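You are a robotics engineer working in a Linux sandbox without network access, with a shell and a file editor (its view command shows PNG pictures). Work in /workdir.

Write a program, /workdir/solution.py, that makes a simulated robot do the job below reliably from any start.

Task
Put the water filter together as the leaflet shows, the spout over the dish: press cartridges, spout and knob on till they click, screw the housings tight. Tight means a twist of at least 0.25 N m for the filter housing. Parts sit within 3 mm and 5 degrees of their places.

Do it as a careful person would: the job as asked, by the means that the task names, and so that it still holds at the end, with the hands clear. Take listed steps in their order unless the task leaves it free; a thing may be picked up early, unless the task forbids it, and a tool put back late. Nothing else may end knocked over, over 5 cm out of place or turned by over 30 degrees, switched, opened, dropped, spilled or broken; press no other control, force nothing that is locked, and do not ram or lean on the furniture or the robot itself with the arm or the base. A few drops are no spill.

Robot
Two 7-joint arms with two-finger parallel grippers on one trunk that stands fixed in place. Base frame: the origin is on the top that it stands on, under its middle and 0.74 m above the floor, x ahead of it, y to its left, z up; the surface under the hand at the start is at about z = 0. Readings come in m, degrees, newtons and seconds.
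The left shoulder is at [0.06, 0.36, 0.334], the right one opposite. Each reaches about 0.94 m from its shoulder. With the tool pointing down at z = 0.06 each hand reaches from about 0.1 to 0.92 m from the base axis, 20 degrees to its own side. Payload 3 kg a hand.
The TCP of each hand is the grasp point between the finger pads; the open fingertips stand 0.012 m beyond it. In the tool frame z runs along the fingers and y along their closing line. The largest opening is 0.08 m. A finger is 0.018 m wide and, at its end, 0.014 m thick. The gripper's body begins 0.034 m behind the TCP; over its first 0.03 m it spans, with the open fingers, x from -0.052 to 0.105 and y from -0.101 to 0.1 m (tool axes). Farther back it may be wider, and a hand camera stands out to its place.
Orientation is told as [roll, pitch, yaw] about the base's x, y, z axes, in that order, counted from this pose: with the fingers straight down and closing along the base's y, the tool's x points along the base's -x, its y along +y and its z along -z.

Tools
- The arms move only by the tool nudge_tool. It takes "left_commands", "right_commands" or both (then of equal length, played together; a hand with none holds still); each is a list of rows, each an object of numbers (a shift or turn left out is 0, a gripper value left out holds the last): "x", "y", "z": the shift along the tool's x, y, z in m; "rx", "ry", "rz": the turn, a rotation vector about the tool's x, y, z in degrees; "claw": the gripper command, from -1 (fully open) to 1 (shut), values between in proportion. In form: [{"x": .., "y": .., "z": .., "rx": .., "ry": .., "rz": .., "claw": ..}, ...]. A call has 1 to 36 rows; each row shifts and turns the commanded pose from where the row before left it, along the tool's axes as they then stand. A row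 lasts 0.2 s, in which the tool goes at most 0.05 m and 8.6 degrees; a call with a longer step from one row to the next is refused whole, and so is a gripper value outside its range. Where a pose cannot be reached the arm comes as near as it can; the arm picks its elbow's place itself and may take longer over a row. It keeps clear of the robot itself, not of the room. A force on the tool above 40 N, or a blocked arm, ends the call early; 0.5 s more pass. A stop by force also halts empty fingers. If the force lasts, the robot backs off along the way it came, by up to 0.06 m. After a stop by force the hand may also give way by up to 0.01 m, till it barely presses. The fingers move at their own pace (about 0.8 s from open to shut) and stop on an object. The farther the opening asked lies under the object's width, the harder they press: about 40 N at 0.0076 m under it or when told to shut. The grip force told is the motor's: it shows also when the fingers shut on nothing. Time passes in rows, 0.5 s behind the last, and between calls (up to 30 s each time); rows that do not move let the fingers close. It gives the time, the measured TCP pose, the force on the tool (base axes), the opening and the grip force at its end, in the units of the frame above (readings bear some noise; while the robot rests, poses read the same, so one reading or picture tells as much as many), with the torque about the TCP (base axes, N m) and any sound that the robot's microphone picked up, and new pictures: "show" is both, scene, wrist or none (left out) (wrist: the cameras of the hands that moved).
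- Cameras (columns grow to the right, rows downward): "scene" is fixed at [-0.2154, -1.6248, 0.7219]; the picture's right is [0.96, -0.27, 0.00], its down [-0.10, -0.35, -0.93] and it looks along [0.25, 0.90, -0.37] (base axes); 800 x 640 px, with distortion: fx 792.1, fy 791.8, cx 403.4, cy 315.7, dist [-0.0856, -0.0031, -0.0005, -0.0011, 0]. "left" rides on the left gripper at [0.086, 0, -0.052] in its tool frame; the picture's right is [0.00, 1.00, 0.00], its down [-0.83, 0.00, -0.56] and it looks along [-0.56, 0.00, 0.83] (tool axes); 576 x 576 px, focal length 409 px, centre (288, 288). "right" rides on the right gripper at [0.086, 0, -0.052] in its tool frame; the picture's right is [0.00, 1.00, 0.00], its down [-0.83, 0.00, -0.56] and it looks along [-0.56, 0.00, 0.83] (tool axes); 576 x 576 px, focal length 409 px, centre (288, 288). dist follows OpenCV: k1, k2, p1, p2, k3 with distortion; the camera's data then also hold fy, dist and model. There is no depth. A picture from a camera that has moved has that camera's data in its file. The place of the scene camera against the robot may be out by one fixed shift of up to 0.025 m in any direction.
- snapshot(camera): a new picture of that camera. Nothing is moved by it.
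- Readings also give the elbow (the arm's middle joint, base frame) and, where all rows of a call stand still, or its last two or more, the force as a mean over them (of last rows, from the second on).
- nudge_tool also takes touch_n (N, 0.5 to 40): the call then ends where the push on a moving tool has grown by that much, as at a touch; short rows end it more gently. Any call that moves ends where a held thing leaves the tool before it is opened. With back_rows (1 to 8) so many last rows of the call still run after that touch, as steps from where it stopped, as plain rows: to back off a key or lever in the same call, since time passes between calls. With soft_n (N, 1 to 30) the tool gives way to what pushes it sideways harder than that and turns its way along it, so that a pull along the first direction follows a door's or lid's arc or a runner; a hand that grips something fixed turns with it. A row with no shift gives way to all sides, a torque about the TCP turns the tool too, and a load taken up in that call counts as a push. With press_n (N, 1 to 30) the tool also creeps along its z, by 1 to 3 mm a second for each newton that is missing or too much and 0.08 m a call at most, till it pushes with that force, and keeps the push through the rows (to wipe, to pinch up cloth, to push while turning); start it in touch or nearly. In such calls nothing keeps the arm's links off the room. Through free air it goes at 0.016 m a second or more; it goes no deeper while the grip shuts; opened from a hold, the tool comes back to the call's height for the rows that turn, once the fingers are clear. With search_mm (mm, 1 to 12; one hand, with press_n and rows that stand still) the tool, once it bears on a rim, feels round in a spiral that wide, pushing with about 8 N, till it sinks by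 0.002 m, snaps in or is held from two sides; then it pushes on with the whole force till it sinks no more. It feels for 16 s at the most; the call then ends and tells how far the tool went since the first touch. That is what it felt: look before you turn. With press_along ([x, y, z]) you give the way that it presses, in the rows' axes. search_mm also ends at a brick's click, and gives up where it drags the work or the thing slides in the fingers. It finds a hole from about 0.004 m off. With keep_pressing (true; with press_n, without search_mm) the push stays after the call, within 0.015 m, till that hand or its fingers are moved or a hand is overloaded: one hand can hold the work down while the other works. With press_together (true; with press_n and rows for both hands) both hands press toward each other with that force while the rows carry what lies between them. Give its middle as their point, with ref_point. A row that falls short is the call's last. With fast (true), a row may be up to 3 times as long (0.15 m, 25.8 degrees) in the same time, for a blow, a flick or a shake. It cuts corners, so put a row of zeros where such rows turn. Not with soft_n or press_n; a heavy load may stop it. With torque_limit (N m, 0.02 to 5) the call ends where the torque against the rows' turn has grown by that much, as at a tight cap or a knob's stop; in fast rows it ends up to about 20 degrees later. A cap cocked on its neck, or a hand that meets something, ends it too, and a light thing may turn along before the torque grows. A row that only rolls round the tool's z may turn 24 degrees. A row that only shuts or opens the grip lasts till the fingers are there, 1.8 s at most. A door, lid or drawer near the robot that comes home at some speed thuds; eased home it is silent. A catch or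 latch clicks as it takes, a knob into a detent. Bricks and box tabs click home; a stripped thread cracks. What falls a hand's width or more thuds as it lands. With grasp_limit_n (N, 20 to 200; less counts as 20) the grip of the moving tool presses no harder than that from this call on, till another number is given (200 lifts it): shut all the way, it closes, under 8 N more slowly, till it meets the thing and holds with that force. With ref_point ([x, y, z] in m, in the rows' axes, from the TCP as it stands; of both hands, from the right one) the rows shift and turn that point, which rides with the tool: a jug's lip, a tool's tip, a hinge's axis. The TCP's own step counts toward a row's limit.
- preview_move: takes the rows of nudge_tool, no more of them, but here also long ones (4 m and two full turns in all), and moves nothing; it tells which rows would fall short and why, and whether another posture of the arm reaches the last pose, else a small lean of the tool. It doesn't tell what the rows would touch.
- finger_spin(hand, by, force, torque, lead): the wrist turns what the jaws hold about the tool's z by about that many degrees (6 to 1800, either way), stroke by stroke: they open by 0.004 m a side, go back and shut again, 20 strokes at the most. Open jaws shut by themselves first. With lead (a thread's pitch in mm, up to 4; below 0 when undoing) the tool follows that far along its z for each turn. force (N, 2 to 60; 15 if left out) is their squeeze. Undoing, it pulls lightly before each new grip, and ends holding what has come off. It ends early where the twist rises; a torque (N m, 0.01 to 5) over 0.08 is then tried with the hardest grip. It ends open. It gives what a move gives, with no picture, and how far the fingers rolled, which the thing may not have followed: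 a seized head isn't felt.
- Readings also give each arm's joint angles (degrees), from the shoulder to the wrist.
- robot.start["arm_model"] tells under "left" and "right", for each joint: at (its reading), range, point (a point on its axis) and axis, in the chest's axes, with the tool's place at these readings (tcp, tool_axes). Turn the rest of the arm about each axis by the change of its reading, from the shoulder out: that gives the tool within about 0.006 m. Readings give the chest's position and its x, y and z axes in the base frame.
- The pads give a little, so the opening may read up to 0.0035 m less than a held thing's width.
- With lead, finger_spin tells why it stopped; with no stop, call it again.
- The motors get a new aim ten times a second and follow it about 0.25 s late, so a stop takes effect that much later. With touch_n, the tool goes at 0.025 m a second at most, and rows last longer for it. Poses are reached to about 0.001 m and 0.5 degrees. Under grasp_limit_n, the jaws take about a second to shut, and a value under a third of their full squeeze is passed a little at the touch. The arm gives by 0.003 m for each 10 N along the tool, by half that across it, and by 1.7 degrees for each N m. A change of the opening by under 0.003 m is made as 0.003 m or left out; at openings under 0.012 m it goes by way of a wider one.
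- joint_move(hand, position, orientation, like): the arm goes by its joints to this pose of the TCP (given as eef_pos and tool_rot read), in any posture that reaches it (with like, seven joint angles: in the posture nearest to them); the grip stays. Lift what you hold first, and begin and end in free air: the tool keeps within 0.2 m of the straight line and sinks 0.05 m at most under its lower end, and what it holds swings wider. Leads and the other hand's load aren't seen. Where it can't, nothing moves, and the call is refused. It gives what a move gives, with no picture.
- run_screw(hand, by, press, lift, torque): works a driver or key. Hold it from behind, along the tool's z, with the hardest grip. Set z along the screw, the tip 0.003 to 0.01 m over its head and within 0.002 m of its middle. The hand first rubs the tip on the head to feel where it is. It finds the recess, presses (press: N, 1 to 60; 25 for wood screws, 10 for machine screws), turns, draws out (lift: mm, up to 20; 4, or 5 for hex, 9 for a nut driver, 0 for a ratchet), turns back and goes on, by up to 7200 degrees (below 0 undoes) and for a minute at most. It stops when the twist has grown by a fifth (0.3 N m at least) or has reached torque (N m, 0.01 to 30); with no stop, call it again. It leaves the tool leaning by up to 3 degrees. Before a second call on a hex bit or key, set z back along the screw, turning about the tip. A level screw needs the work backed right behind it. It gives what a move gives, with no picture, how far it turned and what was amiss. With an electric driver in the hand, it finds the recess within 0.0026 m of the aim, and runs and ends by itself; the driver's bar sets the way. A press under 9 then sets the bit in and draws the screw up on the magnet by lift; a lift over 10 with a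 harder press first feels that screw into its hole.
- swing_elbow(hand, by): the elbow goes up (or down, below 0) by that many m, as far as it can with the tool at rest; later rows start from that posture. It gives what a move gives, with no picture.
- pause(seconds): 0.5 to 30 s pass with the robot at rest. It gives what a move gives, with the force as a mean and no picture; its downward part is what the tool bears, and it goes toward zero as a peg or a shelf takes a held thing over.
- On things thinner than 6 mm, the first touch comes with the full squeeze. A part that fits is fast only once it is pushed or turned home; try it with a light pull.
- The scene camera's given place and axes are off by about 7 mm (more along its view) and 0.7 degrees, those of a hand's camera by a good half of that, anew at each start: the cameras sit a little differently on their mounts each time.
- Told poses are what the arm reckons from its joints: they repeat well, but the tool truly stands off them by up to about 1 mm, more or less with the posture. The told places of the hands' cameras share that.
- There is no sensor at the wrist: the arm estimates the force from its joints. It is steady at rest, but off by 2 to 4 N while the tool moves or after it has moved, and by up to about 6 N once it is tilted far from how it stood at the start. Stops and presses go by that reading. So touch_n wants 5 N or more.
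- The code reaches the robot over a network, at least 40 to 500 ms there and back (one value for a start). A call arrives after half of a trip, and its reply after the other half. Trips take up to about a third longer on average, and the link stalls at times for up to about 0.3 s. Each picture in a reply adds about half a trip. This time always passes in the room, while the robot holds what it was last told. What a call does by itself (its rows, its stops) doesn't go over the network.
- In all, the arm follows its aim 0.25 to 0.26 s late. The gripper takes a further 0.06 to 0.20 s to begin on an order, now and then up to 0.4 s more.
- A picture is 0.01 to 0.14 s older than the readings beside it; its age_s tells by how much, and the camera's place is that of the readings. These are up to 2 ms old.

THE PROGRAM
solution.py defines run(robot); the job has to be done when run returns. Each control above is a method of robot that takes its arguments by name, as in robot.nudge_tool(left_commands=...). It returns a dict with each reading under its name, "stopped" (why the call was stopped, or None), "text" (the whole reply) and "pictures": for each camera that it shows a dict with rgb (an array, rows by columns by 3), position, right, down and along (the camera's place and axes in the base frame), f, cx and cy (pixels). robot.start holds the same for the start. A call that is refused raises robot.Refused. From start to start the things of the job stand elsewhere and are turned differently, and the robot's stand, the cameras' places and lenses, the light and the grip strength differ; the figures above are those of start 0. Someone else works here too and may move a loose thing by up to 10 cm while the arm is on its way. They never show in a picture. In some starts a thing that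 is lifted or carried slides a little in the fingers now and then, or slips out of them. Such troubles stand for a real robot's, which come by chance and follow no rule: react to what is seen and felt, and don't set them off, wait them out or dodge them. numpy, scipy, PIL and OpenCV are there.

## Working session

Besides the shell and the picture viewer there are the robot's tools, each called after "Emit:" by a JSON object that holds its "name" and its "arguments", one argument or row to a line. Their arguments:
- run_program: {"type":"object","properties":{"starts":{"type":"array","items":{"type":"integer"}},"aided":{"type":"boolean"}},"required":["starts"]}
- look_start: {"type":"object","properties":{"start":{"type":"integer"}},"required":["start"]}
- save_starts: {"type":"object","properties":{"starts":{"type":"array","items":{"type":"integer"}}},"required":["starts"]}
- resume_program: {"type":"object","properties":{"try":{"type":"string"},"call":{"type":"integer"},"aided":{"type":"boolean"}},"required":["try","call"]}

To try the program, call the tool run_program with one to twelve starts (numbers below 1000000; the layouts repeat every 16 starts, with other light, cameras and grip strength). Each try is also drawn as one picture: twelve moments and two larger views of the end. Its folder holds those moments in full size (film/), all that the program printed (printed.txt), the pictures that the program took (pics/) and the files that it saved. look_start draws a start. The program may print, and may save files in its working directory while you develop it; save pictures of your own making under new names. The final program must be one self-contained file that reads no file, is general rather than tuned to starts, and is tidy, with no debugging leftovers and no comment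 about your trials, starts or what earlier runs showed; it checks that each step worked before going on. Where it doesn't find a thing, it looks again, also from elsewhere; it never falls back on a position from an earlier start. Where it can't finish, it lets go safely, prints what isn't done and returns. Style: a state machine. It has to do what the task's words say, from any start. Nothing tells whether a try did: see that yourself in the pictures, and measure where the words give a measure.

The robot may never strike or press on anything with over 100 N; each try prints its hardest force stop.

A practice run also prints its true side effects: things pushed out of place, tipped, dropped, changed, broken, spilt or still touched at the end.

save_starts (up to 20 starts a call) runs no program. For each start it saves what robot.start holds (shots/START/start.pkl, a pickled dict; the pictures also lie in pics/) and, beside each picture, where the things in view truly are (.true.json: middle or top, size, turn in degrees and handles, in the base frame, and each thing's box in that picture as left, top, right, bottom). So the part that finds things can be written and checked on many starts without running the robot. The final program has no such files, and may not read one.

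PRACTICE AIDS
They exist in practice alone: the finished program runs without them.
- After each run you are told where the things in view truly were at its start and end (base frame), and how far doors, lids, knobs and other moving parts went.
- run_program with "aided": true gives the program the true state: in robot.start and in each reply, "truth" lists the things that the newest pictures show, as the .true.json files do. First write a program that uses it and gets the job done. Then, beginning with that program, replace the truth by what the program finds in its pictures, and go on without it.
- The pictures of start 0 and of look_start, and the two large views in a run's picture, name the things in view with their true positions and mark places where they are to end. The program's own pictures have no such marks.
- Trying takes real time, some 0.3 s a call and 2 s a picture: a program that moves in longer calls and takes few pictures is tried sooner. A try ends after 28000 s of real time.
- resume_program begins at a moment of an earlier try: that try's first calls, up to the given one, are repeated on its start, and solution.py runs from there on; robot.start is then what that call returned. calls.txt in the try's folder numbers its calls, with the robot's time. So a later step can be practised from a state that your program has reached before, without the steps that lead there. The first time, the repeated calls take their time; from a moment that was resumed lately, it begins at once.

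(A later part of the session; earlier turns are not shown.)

Emit:
{"name": "run_program", "arguments": {
  "starts": [201,202,203,204,205,206,207,208,209,210,211,212],
  "aided": false
}}

```text
start 201: the program ran to its end; ended at 1477 s after 672 calls; force stops 4, the hardest at 40 N; side effects: none; picture: runs/049_start201/film.png
truly, at the start (base frame, m): seal ring middle [0.5, 0.154, 0.004], turned 32.0 degrees; seal ring middle [0.249, 0.15, 0.004], turned 155.0 degrees; seal ring middle [0.498, -0.078, 0.004], turned 168.0 degrees; drip dish middle [0.302, -0.37, 0.01], turned -4.0 degrees; sediment cartridge middle [0.282, 0.008, 0.017], turned -120.0 degrees; filter housing middle [0.361, 0.161, 0.028], turned -171.0 degrees; carbon cartridge middle [0.326, 0.351, 0.017], turned -114.0 degrees; filter housing middle [0.498, 0.305, 0.028], turned 169.0 degrees; mineral cartridge middle [0.167, 0.103, 0.017], turned 147.0 degrees; filter housing middle [0.189, 0.255, 0.028], turned -108.0 degrees; spout middle [0.512, -0.007, 0.014], turned 77.0 degrees; tap knob middle [0.44, -0.448, 0.013], turned 105.0 degrees; leaflet middle [0.669, -0.06, 0.133], turned -90.0 degrees; spout rest middle [0.4, -0.35, 0.014], turned -90.0 degrees
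truly, at the end (base frame, m): seal ring middle [0.418, 0.071, 0.034], turned 23.0 degrees; seal ring middle [0.418, -0.016, 0.034], turned 157.0 degrees; seal ring middle [0.418, -0.1, 0.034], turned 167.0 degrees; drip dish middle [0.39, -0.172, 0.032], turned -154.0 degrees; filter housing middle [0.418, 0.07, 0.087], turned 118.0 degrees; filter housing middle [0.418, -0.015, 0.087], turned -122.0 degrees; filter housing middle [0.418, -0.1, 0.087], turned -133.0 degrees; spout middle [0.421, -0.172, 0.105], turned -90.0 degrees; tap knob middle [0.43, -0.228, 0.043], turned 60.0 degrees; tea basket middle [0.3, 0.85, 0.031], turned -90.0 degrees
Setback: stopped in row 4 (right hand): the held thing left the tool; the commanded pose is now the measured one
Setback: stopped in row 5 (left hand): the held thing left the tool; the commanded pose is now the measured one

start 202: the program ran to its end; ended at 2164 s after 915 calls; force stops 0; side effects: none; picture: runs/049_start202/film.png
truly, at the start (base frame, m): seal ring middle [0.198, 0.112, 0.004], turned -96.0 degrees; seal ring middle [0.128, -0.118, 0.004], turned -31.0 degrees; seal ring middle [0.202, 0.021, 0.004], turned 180.0 degrees; drip dish middle [0.496, -0.134, 0.01], turned 124.0 degrees; sediment cartridge middle [0.201, 0.349, 0.017], turned -107.0 degrees; filter housing middle [0.256, 0.212, 0.028], turned 7.0 degrees; carbon cartridge middle [0.337, 0.308, 0.017], turned -100.0 degrees; filter housing middle [0.517, 0.234, 0.028], turned 94.0 degrees; mineral cartridge middle [0.303, 0.064, 0.017], turned -55.0 degrees; filter housing middle [0.097, 0.181, 0.028], turned 5.0 degrees; spout middle [0.219, -0.106, 0.009], turned 49.0 degrees; tap knob middle [0.508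, 0.025, 0.013], turned 164.0 degrees; leaflet middle [0.669, -0.005, 0.133], turned -91.0 degrees; spout rest middle [0.4, -0.25, 0.014], turned -90.0 degrees
truly, at the end (base frame, m): seal ring middle [0.418, 0.086, 0.034], turned -97.0 degrees; seal ring middle [0.418, 0.171, 0.034], turned -18.0 degrees; seal ring middle [0.419, 0.0, 0.034], turned -180.0 degrees; drip dish middle [0.388, -0.071, 0.032], turned 96.0 degrees; filter housing middle [0.418, 0.0, 0.087], turned -157.0 degrees; filter housing middle [0.418, 0.17, 0.087], turned -103.0 degrees; filter housing middle [0.418, 0.085, 0.087], turned -172.0 degrees; spout middle [0.421, -0.072, 0.105], turned -90.0 degrees; tap knob middle [0.43, -0.128, 0.043], turned 149.0 degrees
Setback: the way is out of reach
Setback: the way is out of reach
Setback: stopped in row 5 (left hand): the held thing left the tool; the commanded pose is now the measured one
Setback: stopped in row 20 (left hand): the held thing left the tool; the commanded pose is now the measured one
Setback: stopped in row 7 (right hand): the held thing left the tool; the commanded pose is now the measured one
Setback: stopped in row 24 (right hand): the held thing left the tool; the commanded pose is now the measured one
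Setback: stopped in row 26 (right hand): the held thing left the tool; the commanded pose is now the measured one
Setback: stopped in row 13 (left hand): the held thing left the tool; the commanded pose is now the measured one

start 203: the program ran to its end; ended at 1317 s after 551 calls; force stops 3, the hardest at 40 N; side effects: none; picture: runs/049_start203/film.png
truly, at the start (base frame, m): seal ring middle [0.248, 0.044, 0.004], turned -7.0 degrees; seal ring middle [0.182, -0.059, 0.004], turned -52.0 degrees; seal ring middle [0.306, -0.1, 0.004], turned 95.0 degrees; drip dish middle [0.306, -0.303, 0.01], turned -94.0 degrees; sediment cartridge middle [0.327, -0.006, 0.017], turned -86.0 degrees; filter housing middle [0.308, 0.164, 0.028], turned -172.0 degrees; carbon cartridge middle [0.512, 0.242, 0.017], turned -63.0 degrees; filter housing middle [0.329, 0.31, 0.028], turned -142.0 degrees; mineral cartridge middle [0.331, 0.079, 0.043], turned 179.0 degrees; filter housing middle [0.155, 0.128, 0.028], turned -106.0 degrees; spout middle [0.18, -0.17, 0.009], turned -154.0 degrees; tap knob middle [0.524, -0.107, 0.013], turned 123.0 degrees; leaflet middle [0.663, -0.108, 0.133], turned -88.0 degrees; spout rest middle [0.4, -0.35, 0.014], turned -90.0 degrees
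truly, at the end (base frame, m): seal ring middle [0.418, 0.07, 0.034], turned -5.0 degrees; seal ring middle [0.418, -0.014, 0.034], turned -50.0 degrees; seal ring middle [0.418, -0.1, 0.034], turned 93.0 degrees; drip dish middle [0.39, -0.173, 0.032], turned 159.0 degrees; filter housing middle [0.418, -0.1, 0.087], turned -136.0 degrees; filter housing middle [0.418, -0.015, 0.087], turned 164.0 degrees; filter housing middle [0.418, 0.07, 0.087], turned 103.0 degrees; spout middle [0.421, -0.172, 0.105], turned -90.0 degrees; tap knob middle [0.43, -0.228, 0.043], turned 47.0 degrees; tea basket middle [0.3, 0.85, 0.031], turned -90.0 degrees

start 204: the program ran to its end; ended at 1309 s after 581 calls; force stops 0; side effects: none; picture: runs/049_start204/film.png
truly, at the start (base frame, m): seal ring middle [0.293, -0.167, 0.004], turned 147.0 degrees; seal ring middle [0.515, -0.125, 0.004], turned -162.0 degrees; seal ring middle [0.513, -0.265, 0.004], turned 6.0 degrees; drip dish middle [0.195, -0.278, 0.01], turned -122.0 degrees; sediment cartridge middle [0.228, 0.224, 0.017], turned -21.0 degrees; filter housing middle [0.587, 0.253, 0.028], turned -45.0 degrees; carbon cartridge middle [0.195, -0.033, 0.017], turned 178.0 degrees; filter housing middle [0.205, 0.297, 0.028], turned -91.0 degrees; mineral cartridge middle [0.291, 0.079, 0.017], turned 68.0 degrees; filter housing middle [0.405, 0.241, 0.028], turned -147.0 degrees; spout middle [0.49, -0.133, 0.075], turned 162.0 degrees; tap knob middle [0.188, -0.101, 0.013], turned 96.0 degrees; leaflet middle [0.669, -0.06, 0.133], turned -90.0 degrees; spout rest middle [0.4, -0.35, 0.014], turned -90.0 degrees
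truly, at the end (base frame, m): seal ring middle [0.418, -0.1, 0.034], turned -170.0 degrees; seal ring middle [0.418, 0.069, 0.034], turned -163.0 degrees; seal ring middle [0.418, -0.016, 0.034], turned 6.0 degrees; drip dish middle [0.389, -0.173, 0.032], turned 160.0 degrees; filter housing middle [0.418, -0.015, 0.087], turned 179.0 degrees; filter housing middle [0.418, -0.1, 0.087], turned 100.0 degrees; filter housing middle [0.418, 0.07, 0.087], turned 163.0 degrees; spout middle [0.421, -0.172, 0.105], turned -91.0 degrees; tap knob middle [0.43, -0.228, 0.043], turned 67.0 degrees
Setback: the seal ring isn't on its seat

start 205: the program ran to its end; ended at 1430 s after 568 calls; force stops 0; side effects: none; picture: runs/049_start205/film.png
truly, at the start (base frame, m): seal ring middle [0.507, 0.211, 0.004], turned -77.0 degrees; seal ring middle [0.153, 0.144, 0.004], turned -96.0 degrees; seal ring middle [0.297, 0.099, 0.004], turned 76.0 degrees; drip dish middle [0.2, -0.228, 0.01], turned -48.0 degrees; sediment cartridge middle [0.555, 0.42, 0.017], turned 142.0 degrees; filter housing middle [0.432, 0.523, 0.028], turned 95.0 degrees; carbon cartridge middle [0.387, 0.407, 0.017], turned -136.0 degrees; filter housing middle [0.268, 0.349, 0.028], turned 136.0 degrees; mineral cartridge middle [0.2, 0.471, 0.017], turned -137.0 degrees; filter housing middle [0.289, 0.215, 0.028], turned 82.0 degrees; spout middle [0.479, -0.229, 0.015], turned -124.0 degrees; tap knob middle [0.546, -0.135, 0.013], turned -99.0 degrees; leaflet middle [0.669, 0.14, 0.133], turned -90.0 degrees; spout rest middle [0.47, -0.179, 0.014], turned -90.0 degrees
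truly, at the end (base frame, m): seal ring middle [0.418, 0.185, 0.034], turned -76.0 degrees; seal ring middle [0.418, 0.27, 0.034], turned -92.0 degrees; seal ring middle [0.417, 0.1, 0.034], turned 82.0 degrees; drip dish middle [0.389, 0.029, 0.032], turned -92.0 degrees; filter housing middle [0.418, 0.185, 0.087], turned -108.0 degrees; filter housing middle [0.418, 0.1, 0.087], turned 87.0 degrees; filter housing middle [0.418, 0.27, 0.087], turned -110.0 degrees; spout middle [0.421, 0.028, 0.105], turned -90.0 degrees; tap knob middle [0.43, -0.028, 0.043], turned -146.0 degrees
Setback: stopped in row 6 (left hand): the held thing left the tool; the commanded pose is now the measured one

start 206: the program ran to its end; ended at 763 s after 349 calls; force stops 0; side effects: none; picture: runs/049_start206/film.png
truly, at the start (base frame, m): seal ring middle [0.187, 0.276, 0.004], turned 7.0 degrees; seal ring middle [0.21, -0.338, 0.004], turned -98.0 degrees; seal ring middle [0.315, 0.009, 0.004], turned -175.0 degrees; drip dish middle [0.421, -0.495, 0.01], turned -106.0 degrees; sediment cartridge middle [0.382, 0.325, 0.017], turned 67.0 degrees; filter housing middle [0.185, -0.068, 0.028], turned 7.0 degrees; carbon cartridge middle [0.173, 0.039, 0.017], turned -134.0 degrees; filter housing middle [0.303, 0.196, 0.028], turned -27.0 degrees; mineral cartridge middle [0.324, 0.101, 0.017], turned 64.0 degrees; filter housing middle [0.52, 0.139, 0.028], turned 160.0 degrees; spout middle [0.179, -0.192, 0.009], turned 69.0 degrees; tap knob middle [0.274, -0.072, 0.013], turned 140.0 degrees; leaflet middle [0.586, -0.154, 0.133], turned -97.0 degrees; spout rest middle [0.4, -0.35, 0.014], turned -90.0 degrees
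truly, at the end (base frame, m): seal ring middle [0.419, 0.07, 0.034], turned 1.0 degrees; seal ring middle [0.401, -0.353, 0.014], turned -75.0 degrees; seal ring middle [0.417, -0.015, 0.034], turned -173.0 degrees; drip dish middle [0.421, -0.495, 0.01], turned -106.0 degrees; sediment cartridge middle [0.382, 0.325, 0.017], turned 67.0 degrees; filter housing middle [0.185, -0.068, 0.028], turned 7.0 degrees; carbon cartridge middle [0.173, 0.039, 0.017], turned -134.0 degrees; filter housing middle [0.556, 0.311, 0.028], turned 15.0 degrees; mineral cartridge middle [0.324, 0.101, 0.017], turned 64.0 degrees; filter housing middle [0.52, 0.139, 0.028], turned 160.0 degrees; spout middle [0.179, -0.192, 0.009], turned 69.0 degrees; tap knob middle [0.274, -0.072, 0.013], turned 140.0 degrees
Setback: stopped in row 16 (left hand): the held thing left the tool; the commanded pose is now the measured one
Setback: the way is out of reach
Setback: the way is out of reach
Setback: the way is out of reach
Setback: no seal ring is found
Setback: no seal ring is found
Setback: no seal ring is found
Setback: no seal ring is found
Not done: a seal ring isn't fitted.
Not done: a white cartridge isn't fitted.
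Not done: a black cartridge isn't fitted.
Not done: a green cartridge isn't fitted.
Not done: a housing isn't fitted.
Not done: a housing isn't fitted.
Not done: a housing isn't fitted.
Not done: a dish isn't fitted.
Not done: a spout isn't fitted.
Not done: a knob isn't fitted.

start 207: the program ran to its end; ended at 1434 s after 591 calls; force stops 0; side effects: none; picture: runs/049_start207/film.png
truly, at the start (base frame, m): seal ring middle [0.3, -0.075, 0.004], turned -16.0 degrees; seal ring middle [0.217, 0.167, 0.004], turned 130.0 degrees; seal ring middle [0.238, -0.329, 0.004], turned -137.0 degrees; drip dish middle [0.33, -0.47, 0.01], turned 25.0 degrees; sediment cartridge middle [0.299, 0.055, 0.017], turned -76.0 degrees; filter housing middle [0.304, 0.282, 0.028], turned -177.0 degrees; carbon cartridge middle [0.545, 0.37, 0.017], turned -66.0 degrees; mineral cartridge middle [0.162, 0.028, 0.017], turned -88.0 degrees; filter housing middle [0.428, 0.283, 0.028], turned 120.0 degrees; spout middle [0.313, -0.147, 0.015], turned -95.0 degrees; tap knob middle [0.504, -0.132, 0.013], turned 19.0 degrees; leaflet middle [0.655, -0.027, 0.133], turned -87.0 degrees; spout rest middle [0.4, -0.35, 0.014], turned -90.0 degrees
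truly, at the end (base frame, m): seal ring middle [0.417, -0.014, 0.034], turned -19.0 degrees; seal ring middle [0.417, 0.07, 0.034], turned 134.0 degrees; seal ring middle [0.418, -0.1, 0.034], turned -129.0 degrees; drip dish middle [0.39, -0.173, 0.032], turned 9.0 degrees; filter housing middle [0.418, -0.015, 0.087], turned -152.0 degrees; filter housing middle [0.418, -0.1, 0.087], turned -104.0 degrees; filter housing middle [0.418, 0.07, 0.087], turned -122.0 degrees; spout middle [0.421, -0.172, 0.105], turned -90.0 degrees; tap knob middle [0.43, -0.228, 0.043], turned 154.0 degrees
Setback: it found no way there; nothing moved

start 208: the program ran to its end; ended at 1473 s after 643 calls; force stops 2, the hardest at 41 N; side effects: none; picture: runs/049_start208/film.png
truly, at the start (base frame, m): seal ring middle [0.104, -0.149, 0.004], turned -34.0 degrees; seal ring middle [0.192, -0.5, 0.004], turned -36.0 degrees; seal ring middle [0.212, -0.297, 0.004], turned -8.0 degrees; drip dish middle [0.302, -0.499, 0.01], turned -41.0 degrees; sediment cartridge middle [0.461, 0.128, 0.017], turned -101.0 degrees; filter housing middle [0.082, 0.22, 0.028], turned -9.0 degrees; carbon cartridge middle [0.325, 0.126, 0.017], turned 12.0 degrees; filter housing middle [0.142, 0.055, 0.028], turned -158.0 degrees; mineral cartridge middle [0.327, 0.322, 0.017], turned 171.0 degrees; filter housing middle [0.504, 0.273, 0.028], turned -45.0 degrees; spout middle [0.419, -0.09, 0.075], turned -102.0 degrees; tap knob middle [0.267, -0.135, 0.013], turned 117.0 degrees; leaflet middle [0.619, -0.11, 0.133], turned -90.0 degrees; spout rest middle [0.35, -0.4, 0.014], turned -90.0 degrees
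truly, at the end (base frame, m): seal ring middle [0.368, -0.064, 0.034], turned 155.0 degrees; seal ring middle [0.368, 0.02, 0.034], turned -34.0 degrees; seal ring middle [0.368, -0.15, 0.034], turned 43.0 degrees; drip dish middle [0.338, -0.222, 0.032], turned -70.0 degrees; filter housing middle [0.368, -0.15, 0.087], turned 160.0 degrees; filter housing middle [0.368, 0.02, 0.087], turned 119.0 degrees; filter housing middle [0.368, -0.065, 0.087], turned 104.0 degrees; spout middle [0.371, -0.222, 0.105], turned -89.0 degrees; tap knob middle [0.38, -0.278, 0.043], turned -92.0 degrees; tea basket middle [0.25, 0.8, 0.031], turned -90.0 degrees
Setback: it found no way there; nothing moved
Setback: it found no way there; nothing moved
Setback: it found no way there; nothing moved

start 209: the program ran to its end; ended at 1498 s after 614 calls; force stops 1, the hardest at 40 N; side effects: none; picture: runs/049_start209/film.png
truly, at the start (base frame, m): seal ring middle [0.292, 0.124, 0.004], turned 83.0 degrees; seal ring middle [0.157, 0.012, 0.004], turned -34.0 degrees; drip dish middle [0.188, -0.243, 0.01], turned -17.0 degrees; sediment cartridge middle [0.362, 0.441, 0.017], turned -44.0 degrees; filter housing middle [0.54, 0.433, 0.028], turned 37.0 degrees; carbon cartridge middle [0.532, 0.186, 0.017], turned 49.0 degrees; filter housing middle [0.231, 0.337, 0.028], turned -122.0 degrees; mineral cartridge middle [0.513, 0.118, 0.017], turned -173.0 degrees; filter housing middle [0.407, 0.317, 0.028], turned 147.0 degrees; spout middle [0.441, -0.259, 0.016], turned 103.0 degrees; tap knob middle [0.274, 0.018, 0.013], turned 118.0 degrees; leaflet middle [0.669, 0.04, 0.133], turned -90.0 degrees
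truly, at the end (base frame, m): seal ring middle [0.417, 0.085, 0.034], turned 87.0 degrees; seal ring middle [0.418, 0.171, 0.034], turned -43.0 degrees; seal ring middle [0.418, -0.001, 0.034], turned -28.0 degrees; drip dish middle [0.389, -0.072, 0.032], turned -76.0 degrees; filter housing middle [0.418, 0.0, 0.087], turned -138.0 degrees; filter housing middle [0.418, 0.085, 0.087], turned -178.0 degrees; filter housing middle [0.418, 0.17, 0.087], turned -122.0 degrees; spout middle [0.421, -0.072, 0.105], turned -90.0 degrees; tap knob middle [0.43, -0.128, 0.043], turned 14.0 degrees
Setback: stopped in row 5 (right hand): the held thing left the tool; the commanded pose is now the measured one
Setback: the spout isn't in the fingers
Setback: the spout isn't in the fingers

start 210: the program ran to its end; ended at 1503 s after 634 calls; force stops 0; side effects: none; picture: runs/049_start210/film.png
truly, at the start (base frame, m): seal ring middle [0.295, 0.059, 0.004], turned -179.0 degrees; seal ring middle [0.207, 0.16, 0.004], turned -176.0 degrees; seal ring middle [0.285, -0.042, 0.004], turned 69.0 degrees; drip dish middle [0.227, -0.223, 0.01], turned 39.0 degrees; sediment cartridge middle [0.393, 0.419, 0.017], turned -68.0 degrees; filter housing middle [0.344, 0.264, 0.028], turned 43.0 degrees; carbon cartridge middle [0.492, 0.195, 0.017], turned 86.0 degrees; filter housing middle [0.192, 0.27, 0.028], turned 107.0 degrees; mineral cartridge middle [0.499, 0.04, 0.017], turned 158.0 degrees; filter housing middle [0.596, 0.344, 0.028], turned 89.0 degrees; spout middle [0.36, -0.396, 0.009], turned 144.0 degrees; tap knob middle [0.594, -0.237, 0.013], turned -81.0 degrees; spout rest middle [0.406, -0.293, 0.014], turned -91.0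 degrees; leaflet middle [0.659, 0.042, 0.133], turned -88.0 degrees
truly, at the end (base frame, m): seal ring middle [0.418, 0.085, 0.034], turned -175.0 degrees; seal ring middle [0.418, 0.169, 0.034], turned -178.0 degrees; seal ring middle [0.417, 0.0, 0.034], turned 67.0 degrees; drip dish middle [0.389, -0.071, 0.032], turned 56.0 degrees; filter housing middle [0.418, 0.0, 0.087], turned -121.0 degrees; filter housing middle [0.418, 0.085, 0.087], turned -123.0 degrees; filter housing middle [0.418, 0.17, 0.087], turned -38.0 degrees; spout middle [0.421, -0.072, 0.105], turned -90.0 degrees; tap knob middle [0.43, -0.128, 0.043], turned -21.0 degrees
Setback: stopped in row 6 (left hand): the held thing left the tool; the commanded pose is now the measured one
Setback: the black cartridge doesn't click

start 211: the program ran to its end; ended at 1420 s after 577 calls; force stops 0; side effects: none; picture: runs/049_start211/film.png
truly, at the start (base frame, m): seal ring middle [0.505, -0.182, 0.004], turned 110.0 degrees; seal ring middle [0.128, 0.105, 0.004], turned -111.0 degrees; seal ring middle [0.181, -0.096, 0.004], turned -127.0 degrees; drip dish middle [0.297, -0.396, 0.01], turned -145.0 degrees; sediment cartridge middle [0.161, -0.001, 0.017], turned -155.0 degrees; filter housing middle [0.34, 0.287, 0.028], turned 91.0 degrees; carbon cartridge middle [0.299, 0.125, 0.017], turned -32.0 degrees; filter housing middle [0.439, 0.203, 0.028], turned -131.0 degrees; mineral cartridge middle [0.31, -0.03, 0.017], turned -127.0 degrees; filter housing middle [0.217, 0.305, 0.028], turned 61.0 degrees; spout middle [0.301, -0.184, 0.009], turned 98.0 degrees; tap knob middle [0.103, -0.225, 0.013], turned -44.0 degrees; leaflet middle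 [0.674, -0.083, 0.133], turned -91.0 degrees; spout rest middle [0.4, -0.35, 0.014], turned -90.0 degrees
truly, at the end (base frame, m): seal ring middle [0.417, -0.1, 0.034], turned 108.0 degrees; seal ring middle [0.418, 0.069, 0.034], turned -114.0 degrees; seal ring middle [0.419, -0.015, 0.034], turned -128.0 degrees; drip dish middle [0.39, -0.171, 0.032], turned 156.0 degrees; filter housing middle [0.418, -0.015, 0.087], turned -152.0 degrees; filter housing middle [0.418, 0.07, 0.087], turned 164.0 degrees; filter housing middle [0.418, -0.1, 0.087], turned -173.0 degrees; spout middle [0.421, -0.172, 0.105], turned -89.0 degrees; tap knob middle [0.43, -0.228, 0.043], turned -135.0 degrees
Setback: the seal ring isn't on its seat

start 212: the program ran to its end; ended at 1563 s after 684 calls; force stops 0; side effects: none; picture: runs/049_start212/film.png
truly, at the start (base frame, m): seal ring middle [0.455, 0.068, 0.004], turned 106.0 degrees; seal ring middle [0.185, 0.001, 0.004], turned -14.0 degrees; seal ring middle [0.076, -0.098, 0.004], turned -83.0 degrees; drip dish middle [0.197, -0.262, 0.01], turned -144.0 degrees; sediment cartridge middle [0.055, 0.145, 0.017], turned 159.0 degrees; filter housing middle [0.509, 0.282, 0.028], turned -11.0 degrees; carbon cartridge middle [0.368, 0.273, 0.017], turned 86.0 degrees; filter housing middle [0.242, 0.378, 0.028], turned -42.0 degrees; mineral cartridge middle [0.215, 0.109, 0.017], turned -16.0 degrees; filter housing middle [0.254, 0.257, 0.028], turned 151.0 degrees; spout middle [0.071, -0.201, 0.009], turned -19.0 degrees; tap knob middle [0.259, -0.062, 0.013], turned 118.0 degrees; leaflet middle [0.621, -0.026, 0.133], turned -88.0 degrees; spout rest middle [0.35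, -0.3, 0.014], turned -90.0 degrees
truly, at the end (base frame, m): seal ring middle [0.368, 0.035, 0.034], turned 109.0 degrees; seal ring middle [0.368, -0.05, 0.034], turned -12.0 degrees; seal ring middle [0.368, 0.12, 0.034], turned -79.0 degrees; drip dish middle [0.339, -0.123, 0.032], turned 96.0 degrees; filter housing middle [0.368, 0.12, 0.087], turned 102.0 degrees; filter housing middle [0.368, -0.05, 0.087], turned -178.0 degrees; filter housing middle [0.368, 0.035, 0.087], turned -121.0 degrees; spout middle [0.371, -0.122, 0.105], turned -90.0 degrees; tap knob middle [0.38, -0.178, 0.043], turned -92.0 degrees
Setback: the seal ring isn't in the fingers
Setback: the place isn't free
Setback: stopped in row 5 (left hand): the held thing left the tool; the commanded pose is now the measured one
```

View /workdir/runs/049_start206/film.png

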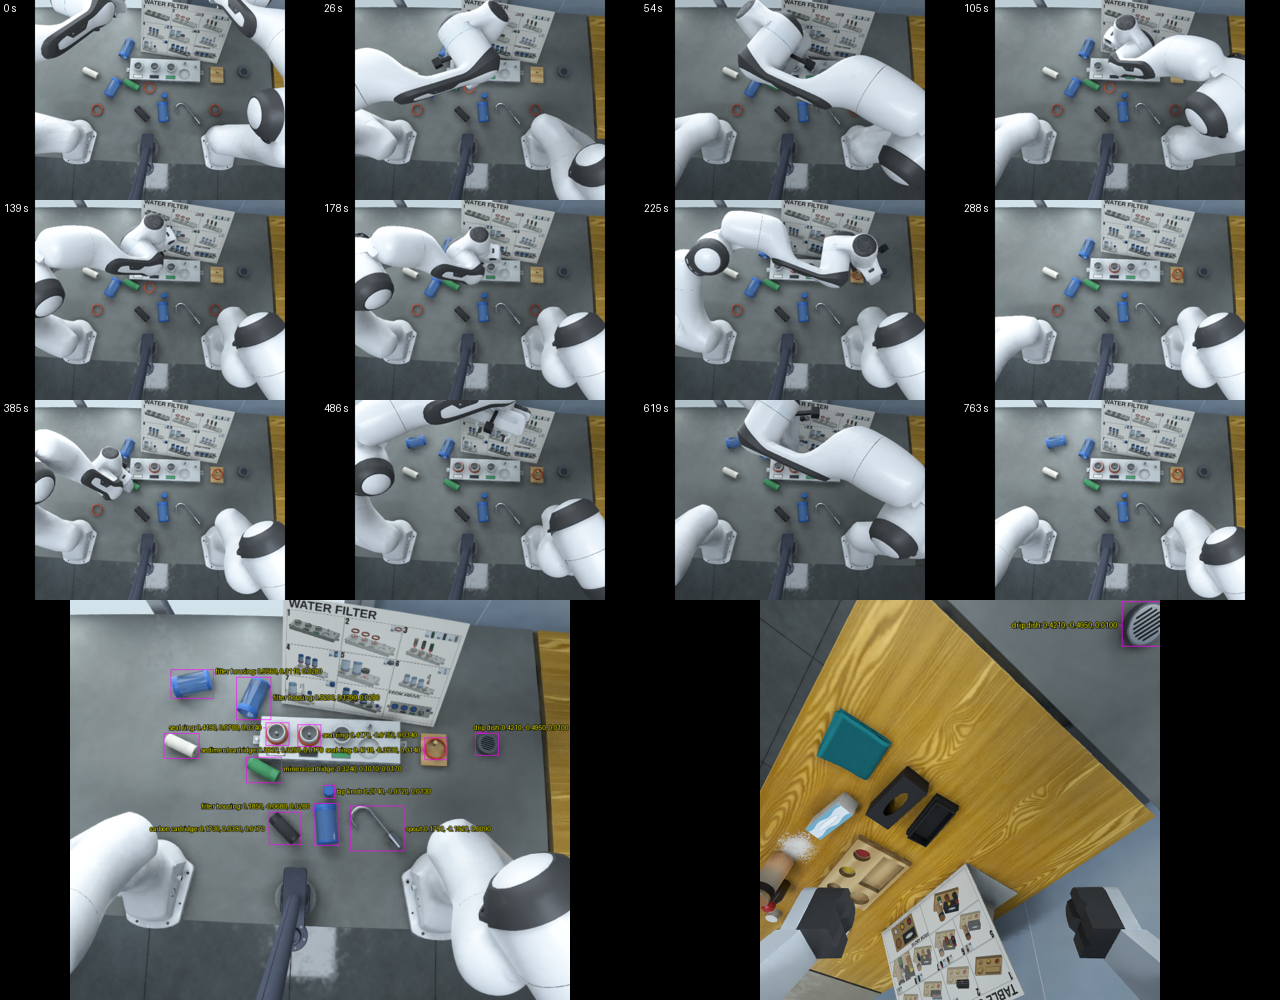

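```bash
cd /workdir && cp -r src keep/src_049 && cp solution.py keep/solution_049.py && cat src/55_world.py
```

```text
# ---------------------------------------------------------------------------
# What is known of the table.
# ---------------------------------------------------------------------------
# How far a fit may shift (m) and turn (rad) a thing.
NEARLY_FIXED = (0.001, 0.001, 0.001, 0.001, 0.001, 0.003)
ON_ITS_SUPPORT = (0.01, 0.01, 1e-5, 1e-4, 1e-4, 0.3)
ANY_WAY = (0.01, 0.01, 0.008, 0.2, 0.2, 0.3)
IN_HAND = (0.004, 0.002, 0.004, 0.02, 0.1, 0.02)
ON_A_SEAT = (0.003, 0.003, 0.006, 0.03, 0.03, 0.1)
# The planes that a part may lie on where it is on the base, or leans against it.
BEDS = [shift(z=height) @ turn(axis, slope) for height in (0.015, DECK, 0.045)
        for axis, slope in [(0, 0), *itertools.product((0, 1), (-30, -15, 15, 30))]]
# The likeness from which a part counts as found, and from which the search ends.
LIKELY, SURE = 0.55, 1.45


@dataclass(eq=False)
class Seat:
    """A part's place on the base.

    The part is lowered from hover above the height where it is let go, and has
    passed every rim that it could stick on once it is less than entered above it.
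    """
    step: int
    shape: Shape
    place: tuple
    hover: float
    entered: float
    let_go: float = 0.0


def seats(cartridges):
    """The seats in the leaflet's order, given the cartridge for each neck."""
    return ([Seat(1, RING, (*neck, DECK), 0.03, 0.002, 0.0195) for neck in NECKS]
            + [Seat(2, shape, (*neck, DECK), 0.04, 0.0145) for shape, neck in zip(cartridges, NECKS)]
            + [Seat(3, HOUSING, (*neck, 0.038), 0.095, 0.0115) for neck in NECKS]
            + [Seat(4, DISH, (*RECESS, 0.022), 0.045, 0.004), Seat(5, SPOUT, (*SPOUT_POST, DECK), 0.04, 0.012),
               Seat(6, KNOB, (*KNOB_POST, DECK), 0.035, 0.008)])


def upright(pose):
    return pose[2, 2] > 0.8


def respun(pose):
    """A round part's pose, turned about its axis so that its -x points up as far as it can."""
    return pose if abs(pose[2, 2]) > 0.95 else pose @ spin(2, math.atan2(-pose[2, 1], -pose[2, 0]))


def laid_flat(shape, pose):
    """The nearest pose in which a part rests on the bare table."""
    lies = [lie for lie, _ in shape.lies]
    if shape is not SPOUT:
        pose, lies = respun(pose), lies + [shape.flipped]
    lie = max(lies, key=lambda lie: lie[2, :3] @ pose[2, :3])
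    change = pose @ invert(lie)
    flat = spin(2, math.atan2(change[1, 0] - change[0, 1], change[0, 0] + change[1, 1])) @ lie
    return moved(flat, (carry(pose, shape.middle[None]) - carry(flat, shape.middle[None]))[0] * [1, 1, 0])


def other_hooks(pose):
    """The poses that a spout with its stem in the same place may have as well."""
    flat = not differ(pose, laid_flat(SPOUT, pose), 0.002, 2) and not upright(pose)
    return list(pose @ turn(2, np.array([180]) if flat else np.arange(15, 360, 15)))


class Thing:
    """Its pose is None while it isn't known where it is; seat is set once it is fitted."""

    def __init__(self, shape):
        self.shape, self.seat, self.set_aside = shape, None, 0
        self.put(None)

    def put(self, pose):
        self.pose = pose
        self.solids = [] if pose is None else [solid.placed(pose) for solid in self.shape.solids]

    @property
    def middle(self):
        return carry(self.pose, self.shape.middle[None])[0]


def colours_at(view, points):
    return np.stack([sample(view.balanced[..., i], view.project(points)) for i in range(3)], -1)


def surface(view, shape, pose, solids, heights):
    """The colours on the flank of a round part at these heights, or None where they aren't in view."""
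    eye = carry(invert(pose), origin(view.pose)[None])[0]
    z, angle = grid(heights, math.atan2(eye[1], eye[0]) + np.radians(np.arange(-45, 46, 1.5)))
    points = carry(pose, np.stack([shape.radius * np.cos(angle), shape.radius * np.sin(angle), z], -1))
    if np.hypot(*eye[:2]) < 0.55 * length(eye - shape.middle) or not view.shows(points, solids).all():
        return None
    return np.log(colours_at(view, points) + 10).reshape(len(heights), -1, 3).mean(0)


def band_evidence(view, shape, pose, solids):
    """Above zero where the wide band, which marks the open end, is at the foot."""
    zone = np.arange(0.011, 0.015 if shape is HOUSING else 0.0175, 0.001)
    strips = [surface(view, shape, pose, solids, heights)
              for heights in (zone, zone + 0.012, shape.height - zone, shape.height - zone - 0.012)]
    if any(strip is None for strip in strips):
        return 0.0
    if shape is HOUSING:
        foot, head = ((a - b).mean(0) @ shape.mix for a, b in (strips[:2], strips[2:]))
        return float(np.clip((foot - head) / 0.1, -1, 1))
    ribs = [strip.mean(1) - cv2.GaussianBlur(strip.mean(1), (1, 0), 0, sigmaY=4).ravel() for strip in strips]
    foot, head = (((a - b) ** 2).mean() for a, b in (ribs[:2], ribs[2:]))
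    return float((foot - head) / (foot + head + 2e-5))


def face_evidence(view, shape, pose, solids):
    """Above zero where the end in view is as it should be: slots in a dish's head, a hole in the others' foot."""
    eye = carry(invert(pose), origin(view.pose)[None])[0]
    head = eye[2] > 0
    x, y, z = grid(np.linspace(-0.8, 0.8, 17), np.linspace(-0.8, 0.8, 17), [shape.height * head])
    x, y, z = (column[np.hypot(x, y) < 0.81] for column in (x, y, z))
    points, out = carry(pose, np.stack([x * shape.radius, y * shape.radius, z], -1)), np.hypot(x, y)
    if unit(eye - z[0] * UP)[2] * (1 if head else -1) < 0.5 or not view.shows(points, solids).all():
        return 0.0
    colours = np.log(colours_at(view, points) + 10)
    if shape is HOUSING:
        smooth = np.stack([x ** 0, x, y, x * x, x * y, y * y], -1)
        uneven = np.abs(colours - smooth @ np.linalg.lstsq(smooth, colours, rcond=None)[0])
        marked = (np.median(uneven.mean(1)) - 0.025) / 0.015
    elif shape is DISH:
        marked = colours[out < 0.66].mean(1).std() / 0.06 - 1
    else:
        marked = (colours[(out > 0.5) & (out < 0.7)].mean() - colours[out < 0.21].mean()) / 0.1 - 1
    return float(np.clip(marked, -1, 1)) * (1 if head == (shape is DISH) else -1)


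def match_grille(view, pose, pixel=0.0005):
    """How well the slots of a dish near this pose show in the picture, and their shift and turn in its frame."""
    if unit(carry(invert(pose), origin(view.pose)[None])[0] - DISH.height * UP)[2] < 0.35:
        return 0.0, None, None
    steps = pixel * np.arange(-76, 77)
    y, x, z = grid(steps, steps, [DISH.height])
    pixels = view.project(carry(pose, np.stack([x, y, z], -1)))
    face = np.log(sample(view.channel(GREY), pixels) + 10).reshape(len(steps), -1)
    face = cv2.GaussianBlur(face, (0, 0), 5) - face
    found = []
    for heading in range(0, 180, 4):
        pattern = np.zeros((83, 83), np.float32)
        cv2.fillPoly(pattern, [np.round(16 * (carry(turn(2, heading), slot)[:, :2] / pixel + 41)).astype(np.int32)
                               for slot in GRILLE.slots], 1, shift=4)
        pattern = cv2.GaussianBlur(pattern, (0, 0), 1) - cv2.GaussianBlur(pattern, (0, 0), 5)
        _, score, _, (column, row) = cv2.minMaxLoc(cv2.matchTemplate(face, pattern, cv2.TM_CCOEFF_NORMED))
        found.append((score, shift(steps[column + 41], steps[row + 41]), turn(2, heading)))
    return max(found, key=lambda entry: entry[0])


def slot_evidence(views, pose):
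    """From 0 to 1: how plainly the slots of a dish show at this pose."""
    score, offset, _ = max((match_grille(view, pose) for view in views if view.shows(origin(pose)[None], []).all()),
                           key=lambda match: match[0], default=(0, None, None))
    return ramp(score, 0.4, 0.6) if score > 0.4 and length(origin(offset)) < 0.004 else 0


def locate(shape, pose, views, solids, freedom, frame=None, search=0.006):
    """Like fit, but a dish is also fitted by its slots where they show."""
    found = [fit(shape, pose, views, solids, freedom, frame, search)]
    for view in views[:3] if shape is DISH else ():
        score, offset, heading = match_grille(view, pose)
        if score > 0.5:
            slotted, support = fit(GRILLE, pose @ offset @ heading, views, solids, freedom, frame, 0.0015)
            found.append((slotted @ invert(heading), support))
            break
    return max(found, key=lambda entry: entry[1] - 0.15 * (entry is found[0]))


class World:
    def __init__(self):
        self.base, self.leaflet, self.rest = Thing(BASE), Thing(LEAFLET), Thing(REST)
        self.parts = [Thing(shape) for shape in [RING] * 3 + [HOUSING] * 3 + [KNOB] + CARTRIDGES + [DISH, SPOUT]]
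        self.things = [self.base, self.leaflet, self.rest] + self.parts
        self.seats = seats(CARTRIDGES)

    def solids(self, *without):
        return TRUNK + [solid for thing in self.things if thing not in without for solid in thing.solids]

    def bounds(self):
        """The table, the wall behind it, and the work places to either side, whose things aren't looked at."""
        if self.base.pose is None:
            return [TABLE]
        x, y, _ = self.base.middle
        back = max([x + 0.37] + [solid.high[0] + 0.005 for part in self.loose() for solid in part.solids])
        return [TABLE, box((back, 2), (-2, 2), (0, 2)),
                box((-0.1, 1), (y + 0.68, 2), (0, 0.3)), box((-0.1, 1), (-2, y - 0.68), (0, 0.3))]

    def loose(self):
        return [part for part in self.parts if part.seat is None and part.pose is not None]

    def open_seats(self):
        return [seat for seat in self.seats if all(part.seat is not seat for part in self.parts)]

    def seats_for(self, part):
        """The open seats that take the part, the nearest first."""
        return sorted((seat for seat in self.open_seats() if seat.shape is part.shape),
                      key=lambda seat: length(origin(self.seat_pose(seat)) - part.middle))

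    def seat_pose(self, seat):
        return self.base.pose @ shift(*seat.place)

    def stuck_on(self, part):
        """The open seat that the part rests on without being fitted, or None. A ring must be round its neck."""
        if part.shape is RING and carry(part.pose, circle(0, 0, 0, RING.radius))[:, 2].max() > NECK_TOP - 0.0015:
            return None
        seat = self.seats_for(part)[0]
        off_centre = length((origin(self.seat_pose(seat)) - origin(part.pose))[:2])
        return seat if upright(part.pose) and off_centre < 0.006 else None

    def due(self):
        """The loose parts of the first step that isn't finished."""
        step = self.open_seats()[0].step
        return [part for part in self.loose() if self.seats_for(part)[0].step == step]

    def ghosts(self, part):
        """The solids of all parts that may be fitted before this one, at their seats."""
        last = self.seats_for(part)[0].step if part else self.seats[-1].step
        return [solid.placed(self.seat_pose(seat)) for seat in self.open_seats()
                if seat.step <= last and not (part and self.seats_for(part) == [seat]) for solid in seat.shape.solids]

    def fit(self, thing, pose, views, freedom=ON_ITS_SUPPORT, search=0.006):
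        """Fits the thing to the nearest views that show it. Returns the pose and the share borne out."""
        others = self.solids(thing)
        corners = carry(pose, np.vstack([solid.corners for solid in thing.shape.solids]))
        worth = [view.shows(corners, []).mean() / length(origin(view.pose) - corners.mean(0)) for view in views]
        best = [views[i] for i in np.argsort(worth)[::-1][:6] if worth[i] > 0]
        return locate(thing.shape, pose, best, others, freedom, search=search)

    def overlap(self, part, pose):
        """How deep the part would stand in other things."""
        return -clearance(self.solids(part) + [TABLE], carry_balls(pose, part.shape.balls)).min()

    def rested(self, part, pose):
        """The pose, leaning from this one, in which the part lies lowest on what is under it."""
        middle = carry(pose, part.shape.middle[None])[0]
        roll, pitch, height = grid(np.arange(-42, 43, 6), np.arange(-42, 43, 6), np.arange(0.004, 0.07, 0.002))
        poses = moved(turn(0, roll) @ turn(1, pitch) @ moved(pose, -middle), middle * [1, 1, 0] + height[:, None] * UP)
        depths = -clearance(self.solids(part) + [TABLE], carry_balls(poses, part.shape.balls), 0.0).min(-1)
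        return poses[np.argmin(height + 5 * depths + 5e-5 * np.hypot(roll, pitch))]

    def refit(self, thing, pose, views):
        """Fits the thing on its support or on the bare table; where it fits poorly, also from places round about."""
        found = [self.fit(thing, pose, views)]
        if thing in self.parts:
            flat = laid_flat(thing.shape, pose)
            if np.abs(flat - pose)[2, 2:].sum() > 0.001 and self.overlap(thing, flat) < 0.004:
                found.append(self.fit(thing, flat, views))
        starts = list(moved(pose, circle(0, 0, 0, 0.006, 6))) if found[0][1] < 0.6 else []
        if found[0][1] < 0.85 and abs(pose[2, 2]) < 0.3 and thing.shape in CARTRIDGES + [HOUSING, DISH]:
            starts += [pose @ shift(z=along) for along in (-0.018, -0.009, 0.009, 0.018)]
            if thing.shape not in CARTRIDGES:
                starts += [pose @ shift(z=along) @ thing.shape.flipped for along in (-0.008, 0, 0.008)]
        found += [self.fit(thing, start, views, search=0.004) for start in starts]
        best = max(found, key=lambda entry: entry[1] + 0.05 * (entry is found[0]))
        if thing.shape is DISH and abs(pose[2, 2]) < 0.3:
            swung = moved(turn(2, np.arange(-20, 21, 10)) @ moved(best[0], -origin(best[0])), origin(best[0]))
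            return max((self.fit(thing, start, views) for start in swung), key=lambda entry: entry[1])
        return self.rehook(thing, best, views, ON_ITS_SUPPORT) if thing.shape is SPOUT else best

    def rehook(self, spout, found, views, freedom):
        """Turns a fitted spout about its stem where more edges speak for its hook there, and fewer against it."""
        def evidence(pose, support):
            shown = sum(len(visible_outline(view, SPOUT, pose, self.solids(spout))[0]) for view in views)
            return (support - 0.25) * shown

        deepest = max(self.overlap(spout, found[0]), 0) + 0.004
        others = [self.fit(spout, start, views, freedom, 0.004) for start in other_hooks(found[0])
                  if self.overlap(spout, start) < deepest]
        best = max(others, key=lambda entry: evidence(*entry), default=found)
        return best if best[1] > found[1] + 0.03 and evidence(*best) > 1.1 * evidence(*found) else found

    def settle(self, thing, pose, views):
        """Fits the thing flat on its support; where it can't lie so, or hardly looks so, also raised and leaning."""
        flat, support = self.refit(thing, pose, views)
        room = thing not in self.parts or self.overlap(thing, flat) < 0.004
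        if room and (support > (0.8 if thing.shape is RING else 0.5) or thing not in self.parts):
            return flat, support
        starts = [moved(flat, rise * UP) for rise in (0, 0.006)]
        if thing.shape is RING:
            starts += [moved(turn(2, heading) @ RING.leaning(25), origin(pose)) for heading in range(0, 360, 45)]
            starts.append(moved(pose, (NECK_TOP - DECK) * UP))
        found = [self.fit(thing, start, views, ANY_WAY) for start in starts]
        for start in [pose, flat, *moved(pose, circle(0, 0, 0, 0.008, 6))]:
            found.append(self.fit(thing, self.rested(thing, start), views, ANY_WAY))
        free, _ = max(found, key=lambda entry: entry[1])
        found += [self.fit(thing, start, views, ANY_WAY) for start in (free, self.rested(thing, free))]
        free, better = max(found, key=lambda entry: entry[1] - 20 * max(self.overlap(thing, entry[0]) - 0.004, 0))
        sunk = max(0, -clearance([TABLE], carry_balls(free, thing.shape.balls)).min())
        return (moved(free, sunk * UP), better) if not room or better > support + 0.15 else (flat, support)

    def sits(self, part, views):
        """Whether the pictures show a fitted part on its seat."""
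        found = self.fit(part, part.pose, views, ON_A_SEAT)
        pose, support = self.rehook(part, found, views, ON_A_SEAT) if part.shape is SPOUT else found
        return support > 0.3 and not differ(pose, part.pose, 0.003, 4.5)

    def orient(self, part, views):
        """Turns the model of a round part end for end where the pictures show it so. Returns the evidence."""
        if part.shape in (RING, SPOUT):
            return 1.0
        tests = [band_evidence] * (part.shape.height > 0.05) + [face_evidence]
        others = self.solids(part)
        votes = [(test(view, part.shape, part.pose, others), length(origin(view.pose) - part.middle))
                 for view in views for test in tests]
        evidence = sum(vote * (0.4 / distance) ** 2 for vote, distance in votes)
        if evidence < -0.2:
            part.put(self.fit(part, part.pose @ part.shape.flipped, views)[0])
        return evidence

    def find_base(self, views):
        """Finds the base, and with it how the cameras sit."""
        for guess in Search(BASE, views, TRUNK, cell=0.005).guesses((0.15, 0.7, -0.45, 0.45), [UPRIGHT], 1):
            pose, support = calibrate(views, guess, TRUNK)
            self.base.put(pose if support > 0.3 else None)

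    def read_labels(self, views):
        """Gives each neck the cartridge that has its label's colour."""
        colours = []
        for x, y in LABELS:
            spots = grid(x + np.array([-0.004, 0.004]), y + np.linspace(-0.018, 0.018, 5), [DECK])
            points = carry(self.base.pose, np.stack(spots, -1))
            colours.append(np.median(np.vstack(
                [colours_at(view, points[view.shows(points, self.solids(self.base))]) for view in views]), 0))
        order = max(itertools.permutations(CARTRIDGES), key=lambda shapes: sum(
            colour @ shape.mix for colour, shape in zip(colours, shapes)))
        self.seats = seats(order)

    def forget_moved(self, views):
        """Gives up the place of each loose part that should show in two of the views, but doesn't."""
        for part in self.loose():
            points, others = carry(part.pose, part.shape.balls[:, :3]), self.solids(part)
            in_view = sum(view.shows(points, others).mean() > 0.9 for view in views) > 1
            if in_view and self.fit(part, part.pose, views)[1] < 0.14:
                part.put(None)

    def search(self, views):
        """Looks for the things whose place isn't known."""
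        for thing in (self.leaflet, self.rest):
            if thing.pose is None:
                self.look_for_fixture(thing, views)
        for part in self.parts:
            if part.pose is None and part.shape is not RING:
                self.look_on_seats(part, views)
            if part.pose is None:
                self.look_for(part, views)

    def search_anew(self, views):
        """Looks for all that isn't fitted. What isn't found keeps its place until that is seen from nearby."""
        things = [thing for thing in self.things[1:] if thing.seat is None]
        former = [(thing.shape, thing.pose) for thing in things if thing.pose is not None]
        for thing in things:
            thing.put(None)
        self.search(views)
        for thing, (shape, pose) in itertools.product(things, former):
            if thing.pose is None and thing.shape is shape:
                thing.put(None if thing in self.parts and self.overlap(thing, pose) > 0.006 else pose)

    def round_base(self, near, far, side):
        x, y, _ = origin(self.base.pose)
        return x - near, x + far, y - side, y + side

    def look_for_fixture(self, thing, views):
        guesses = Search(thing.shape, views, self.solids()).guesses(self.round_base(0.45, 0.36, 0.5), [UPRIGHT], 1)
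        pose, support = self.refit(thing, guesses[0], views) if guesses else (None, 0)
        thing.put(pose if support > 0.35 else None)

    def look_on_seats(self, part, views):
        """Finds a part that has fallen onto a seat. A dish that lies flat in its recess is fitted by that."""
        free = [seat for seat in self.open_seats() if seat.shape is part.shape]
        leans = [UPRIGHT] + other_hooks(UPRIGHT) * (part.shape is SPOUT)
        if part.shape in CARTRIDGES:
            leans += [turn(2, heading) @ turn(1, lean) for lean, step in ((5, 60), (13, 30))
                      for heading in range(0, 360, step)]
        starts = [self.seat_pose(seat) @ shift(z=0.7 * seat.entered) @ lean for seat in free for lean in leans]
        found = [self.fit(part, start, views, ON_A_SEAT) for start in starts
                 if any(view.shows(carry(start, part.shape.balls[:, :3]), []).all() for view in views)]
        pose, support = max(found, key=lambda entry: entry[1], default=(None, 0))
        if support > (0.55 if part.shape in (SPOUT, HOUSING) else 0.68):
            part.put(pose)
            if self.orient(part, views) > 0 and part.shape is DISH:
                part.seat = None if differ(pose, self.seat_pose(free[0]), 0.003, 4) else free[0]

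    def look_for(self, part, views):
        """Looks on the table, then also on the base and leaning against it, till the part is found for sure."""
        shape, solids = part.shape, self.solids()
        hiding = [solid for solid in solids if shape is not SPOUT or solid.high[2] > 0.012]
        search = Search(shape, views, hiding, self.base.pose)

        def guesses(region, beds, count):
            return [pose for pose in search.guesses(region, beds, count) if self.overlap(part, pose) < 0.014]

        def merit(pose):
            leans, depth = differ(pose, laid_flat(shape, pose), 0.001, 1), max(self.overlap(part, pose) - 0.005, 0)
            slots = slot_evidence(views, pose) if shape is DISH else 0
            return search.likeness(pose, solids) + 0.7 * slots - 40 * depth - 0.05 * leans

        def candidates():
            for pose in guesses(self.round_base(0.45, 0.36, 0.6), [UPRIGHT], 4)[:5]:
                yield self.settle(part, pose, views)
            region = self.round_base(0.15, 0.15, 0.28)
            starts = guesses(region, BEDS, 1)[:8] + guesses(region, [shift(z=NECK_TOP)], 1)
            free = [self.fit(part, pose, views, ANY_WAY, 0.009)[0] for pose in starts]
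            for pose in sorted(free, key=merit)[-1:]:
                yield self.fit(part, pose, views, ANY_WAY)
                yield self.settle(part, pose, views)

        found, best = None, LIKELY
        for pose, support in candidates():
            worth = merit(pose) if support > 0.28 else 0
            if worth > best:
                found, best = pose, worth
            if best > SURE:
                break
        part.put(found)
        if found is not None:
            self.orient(part, views)
```

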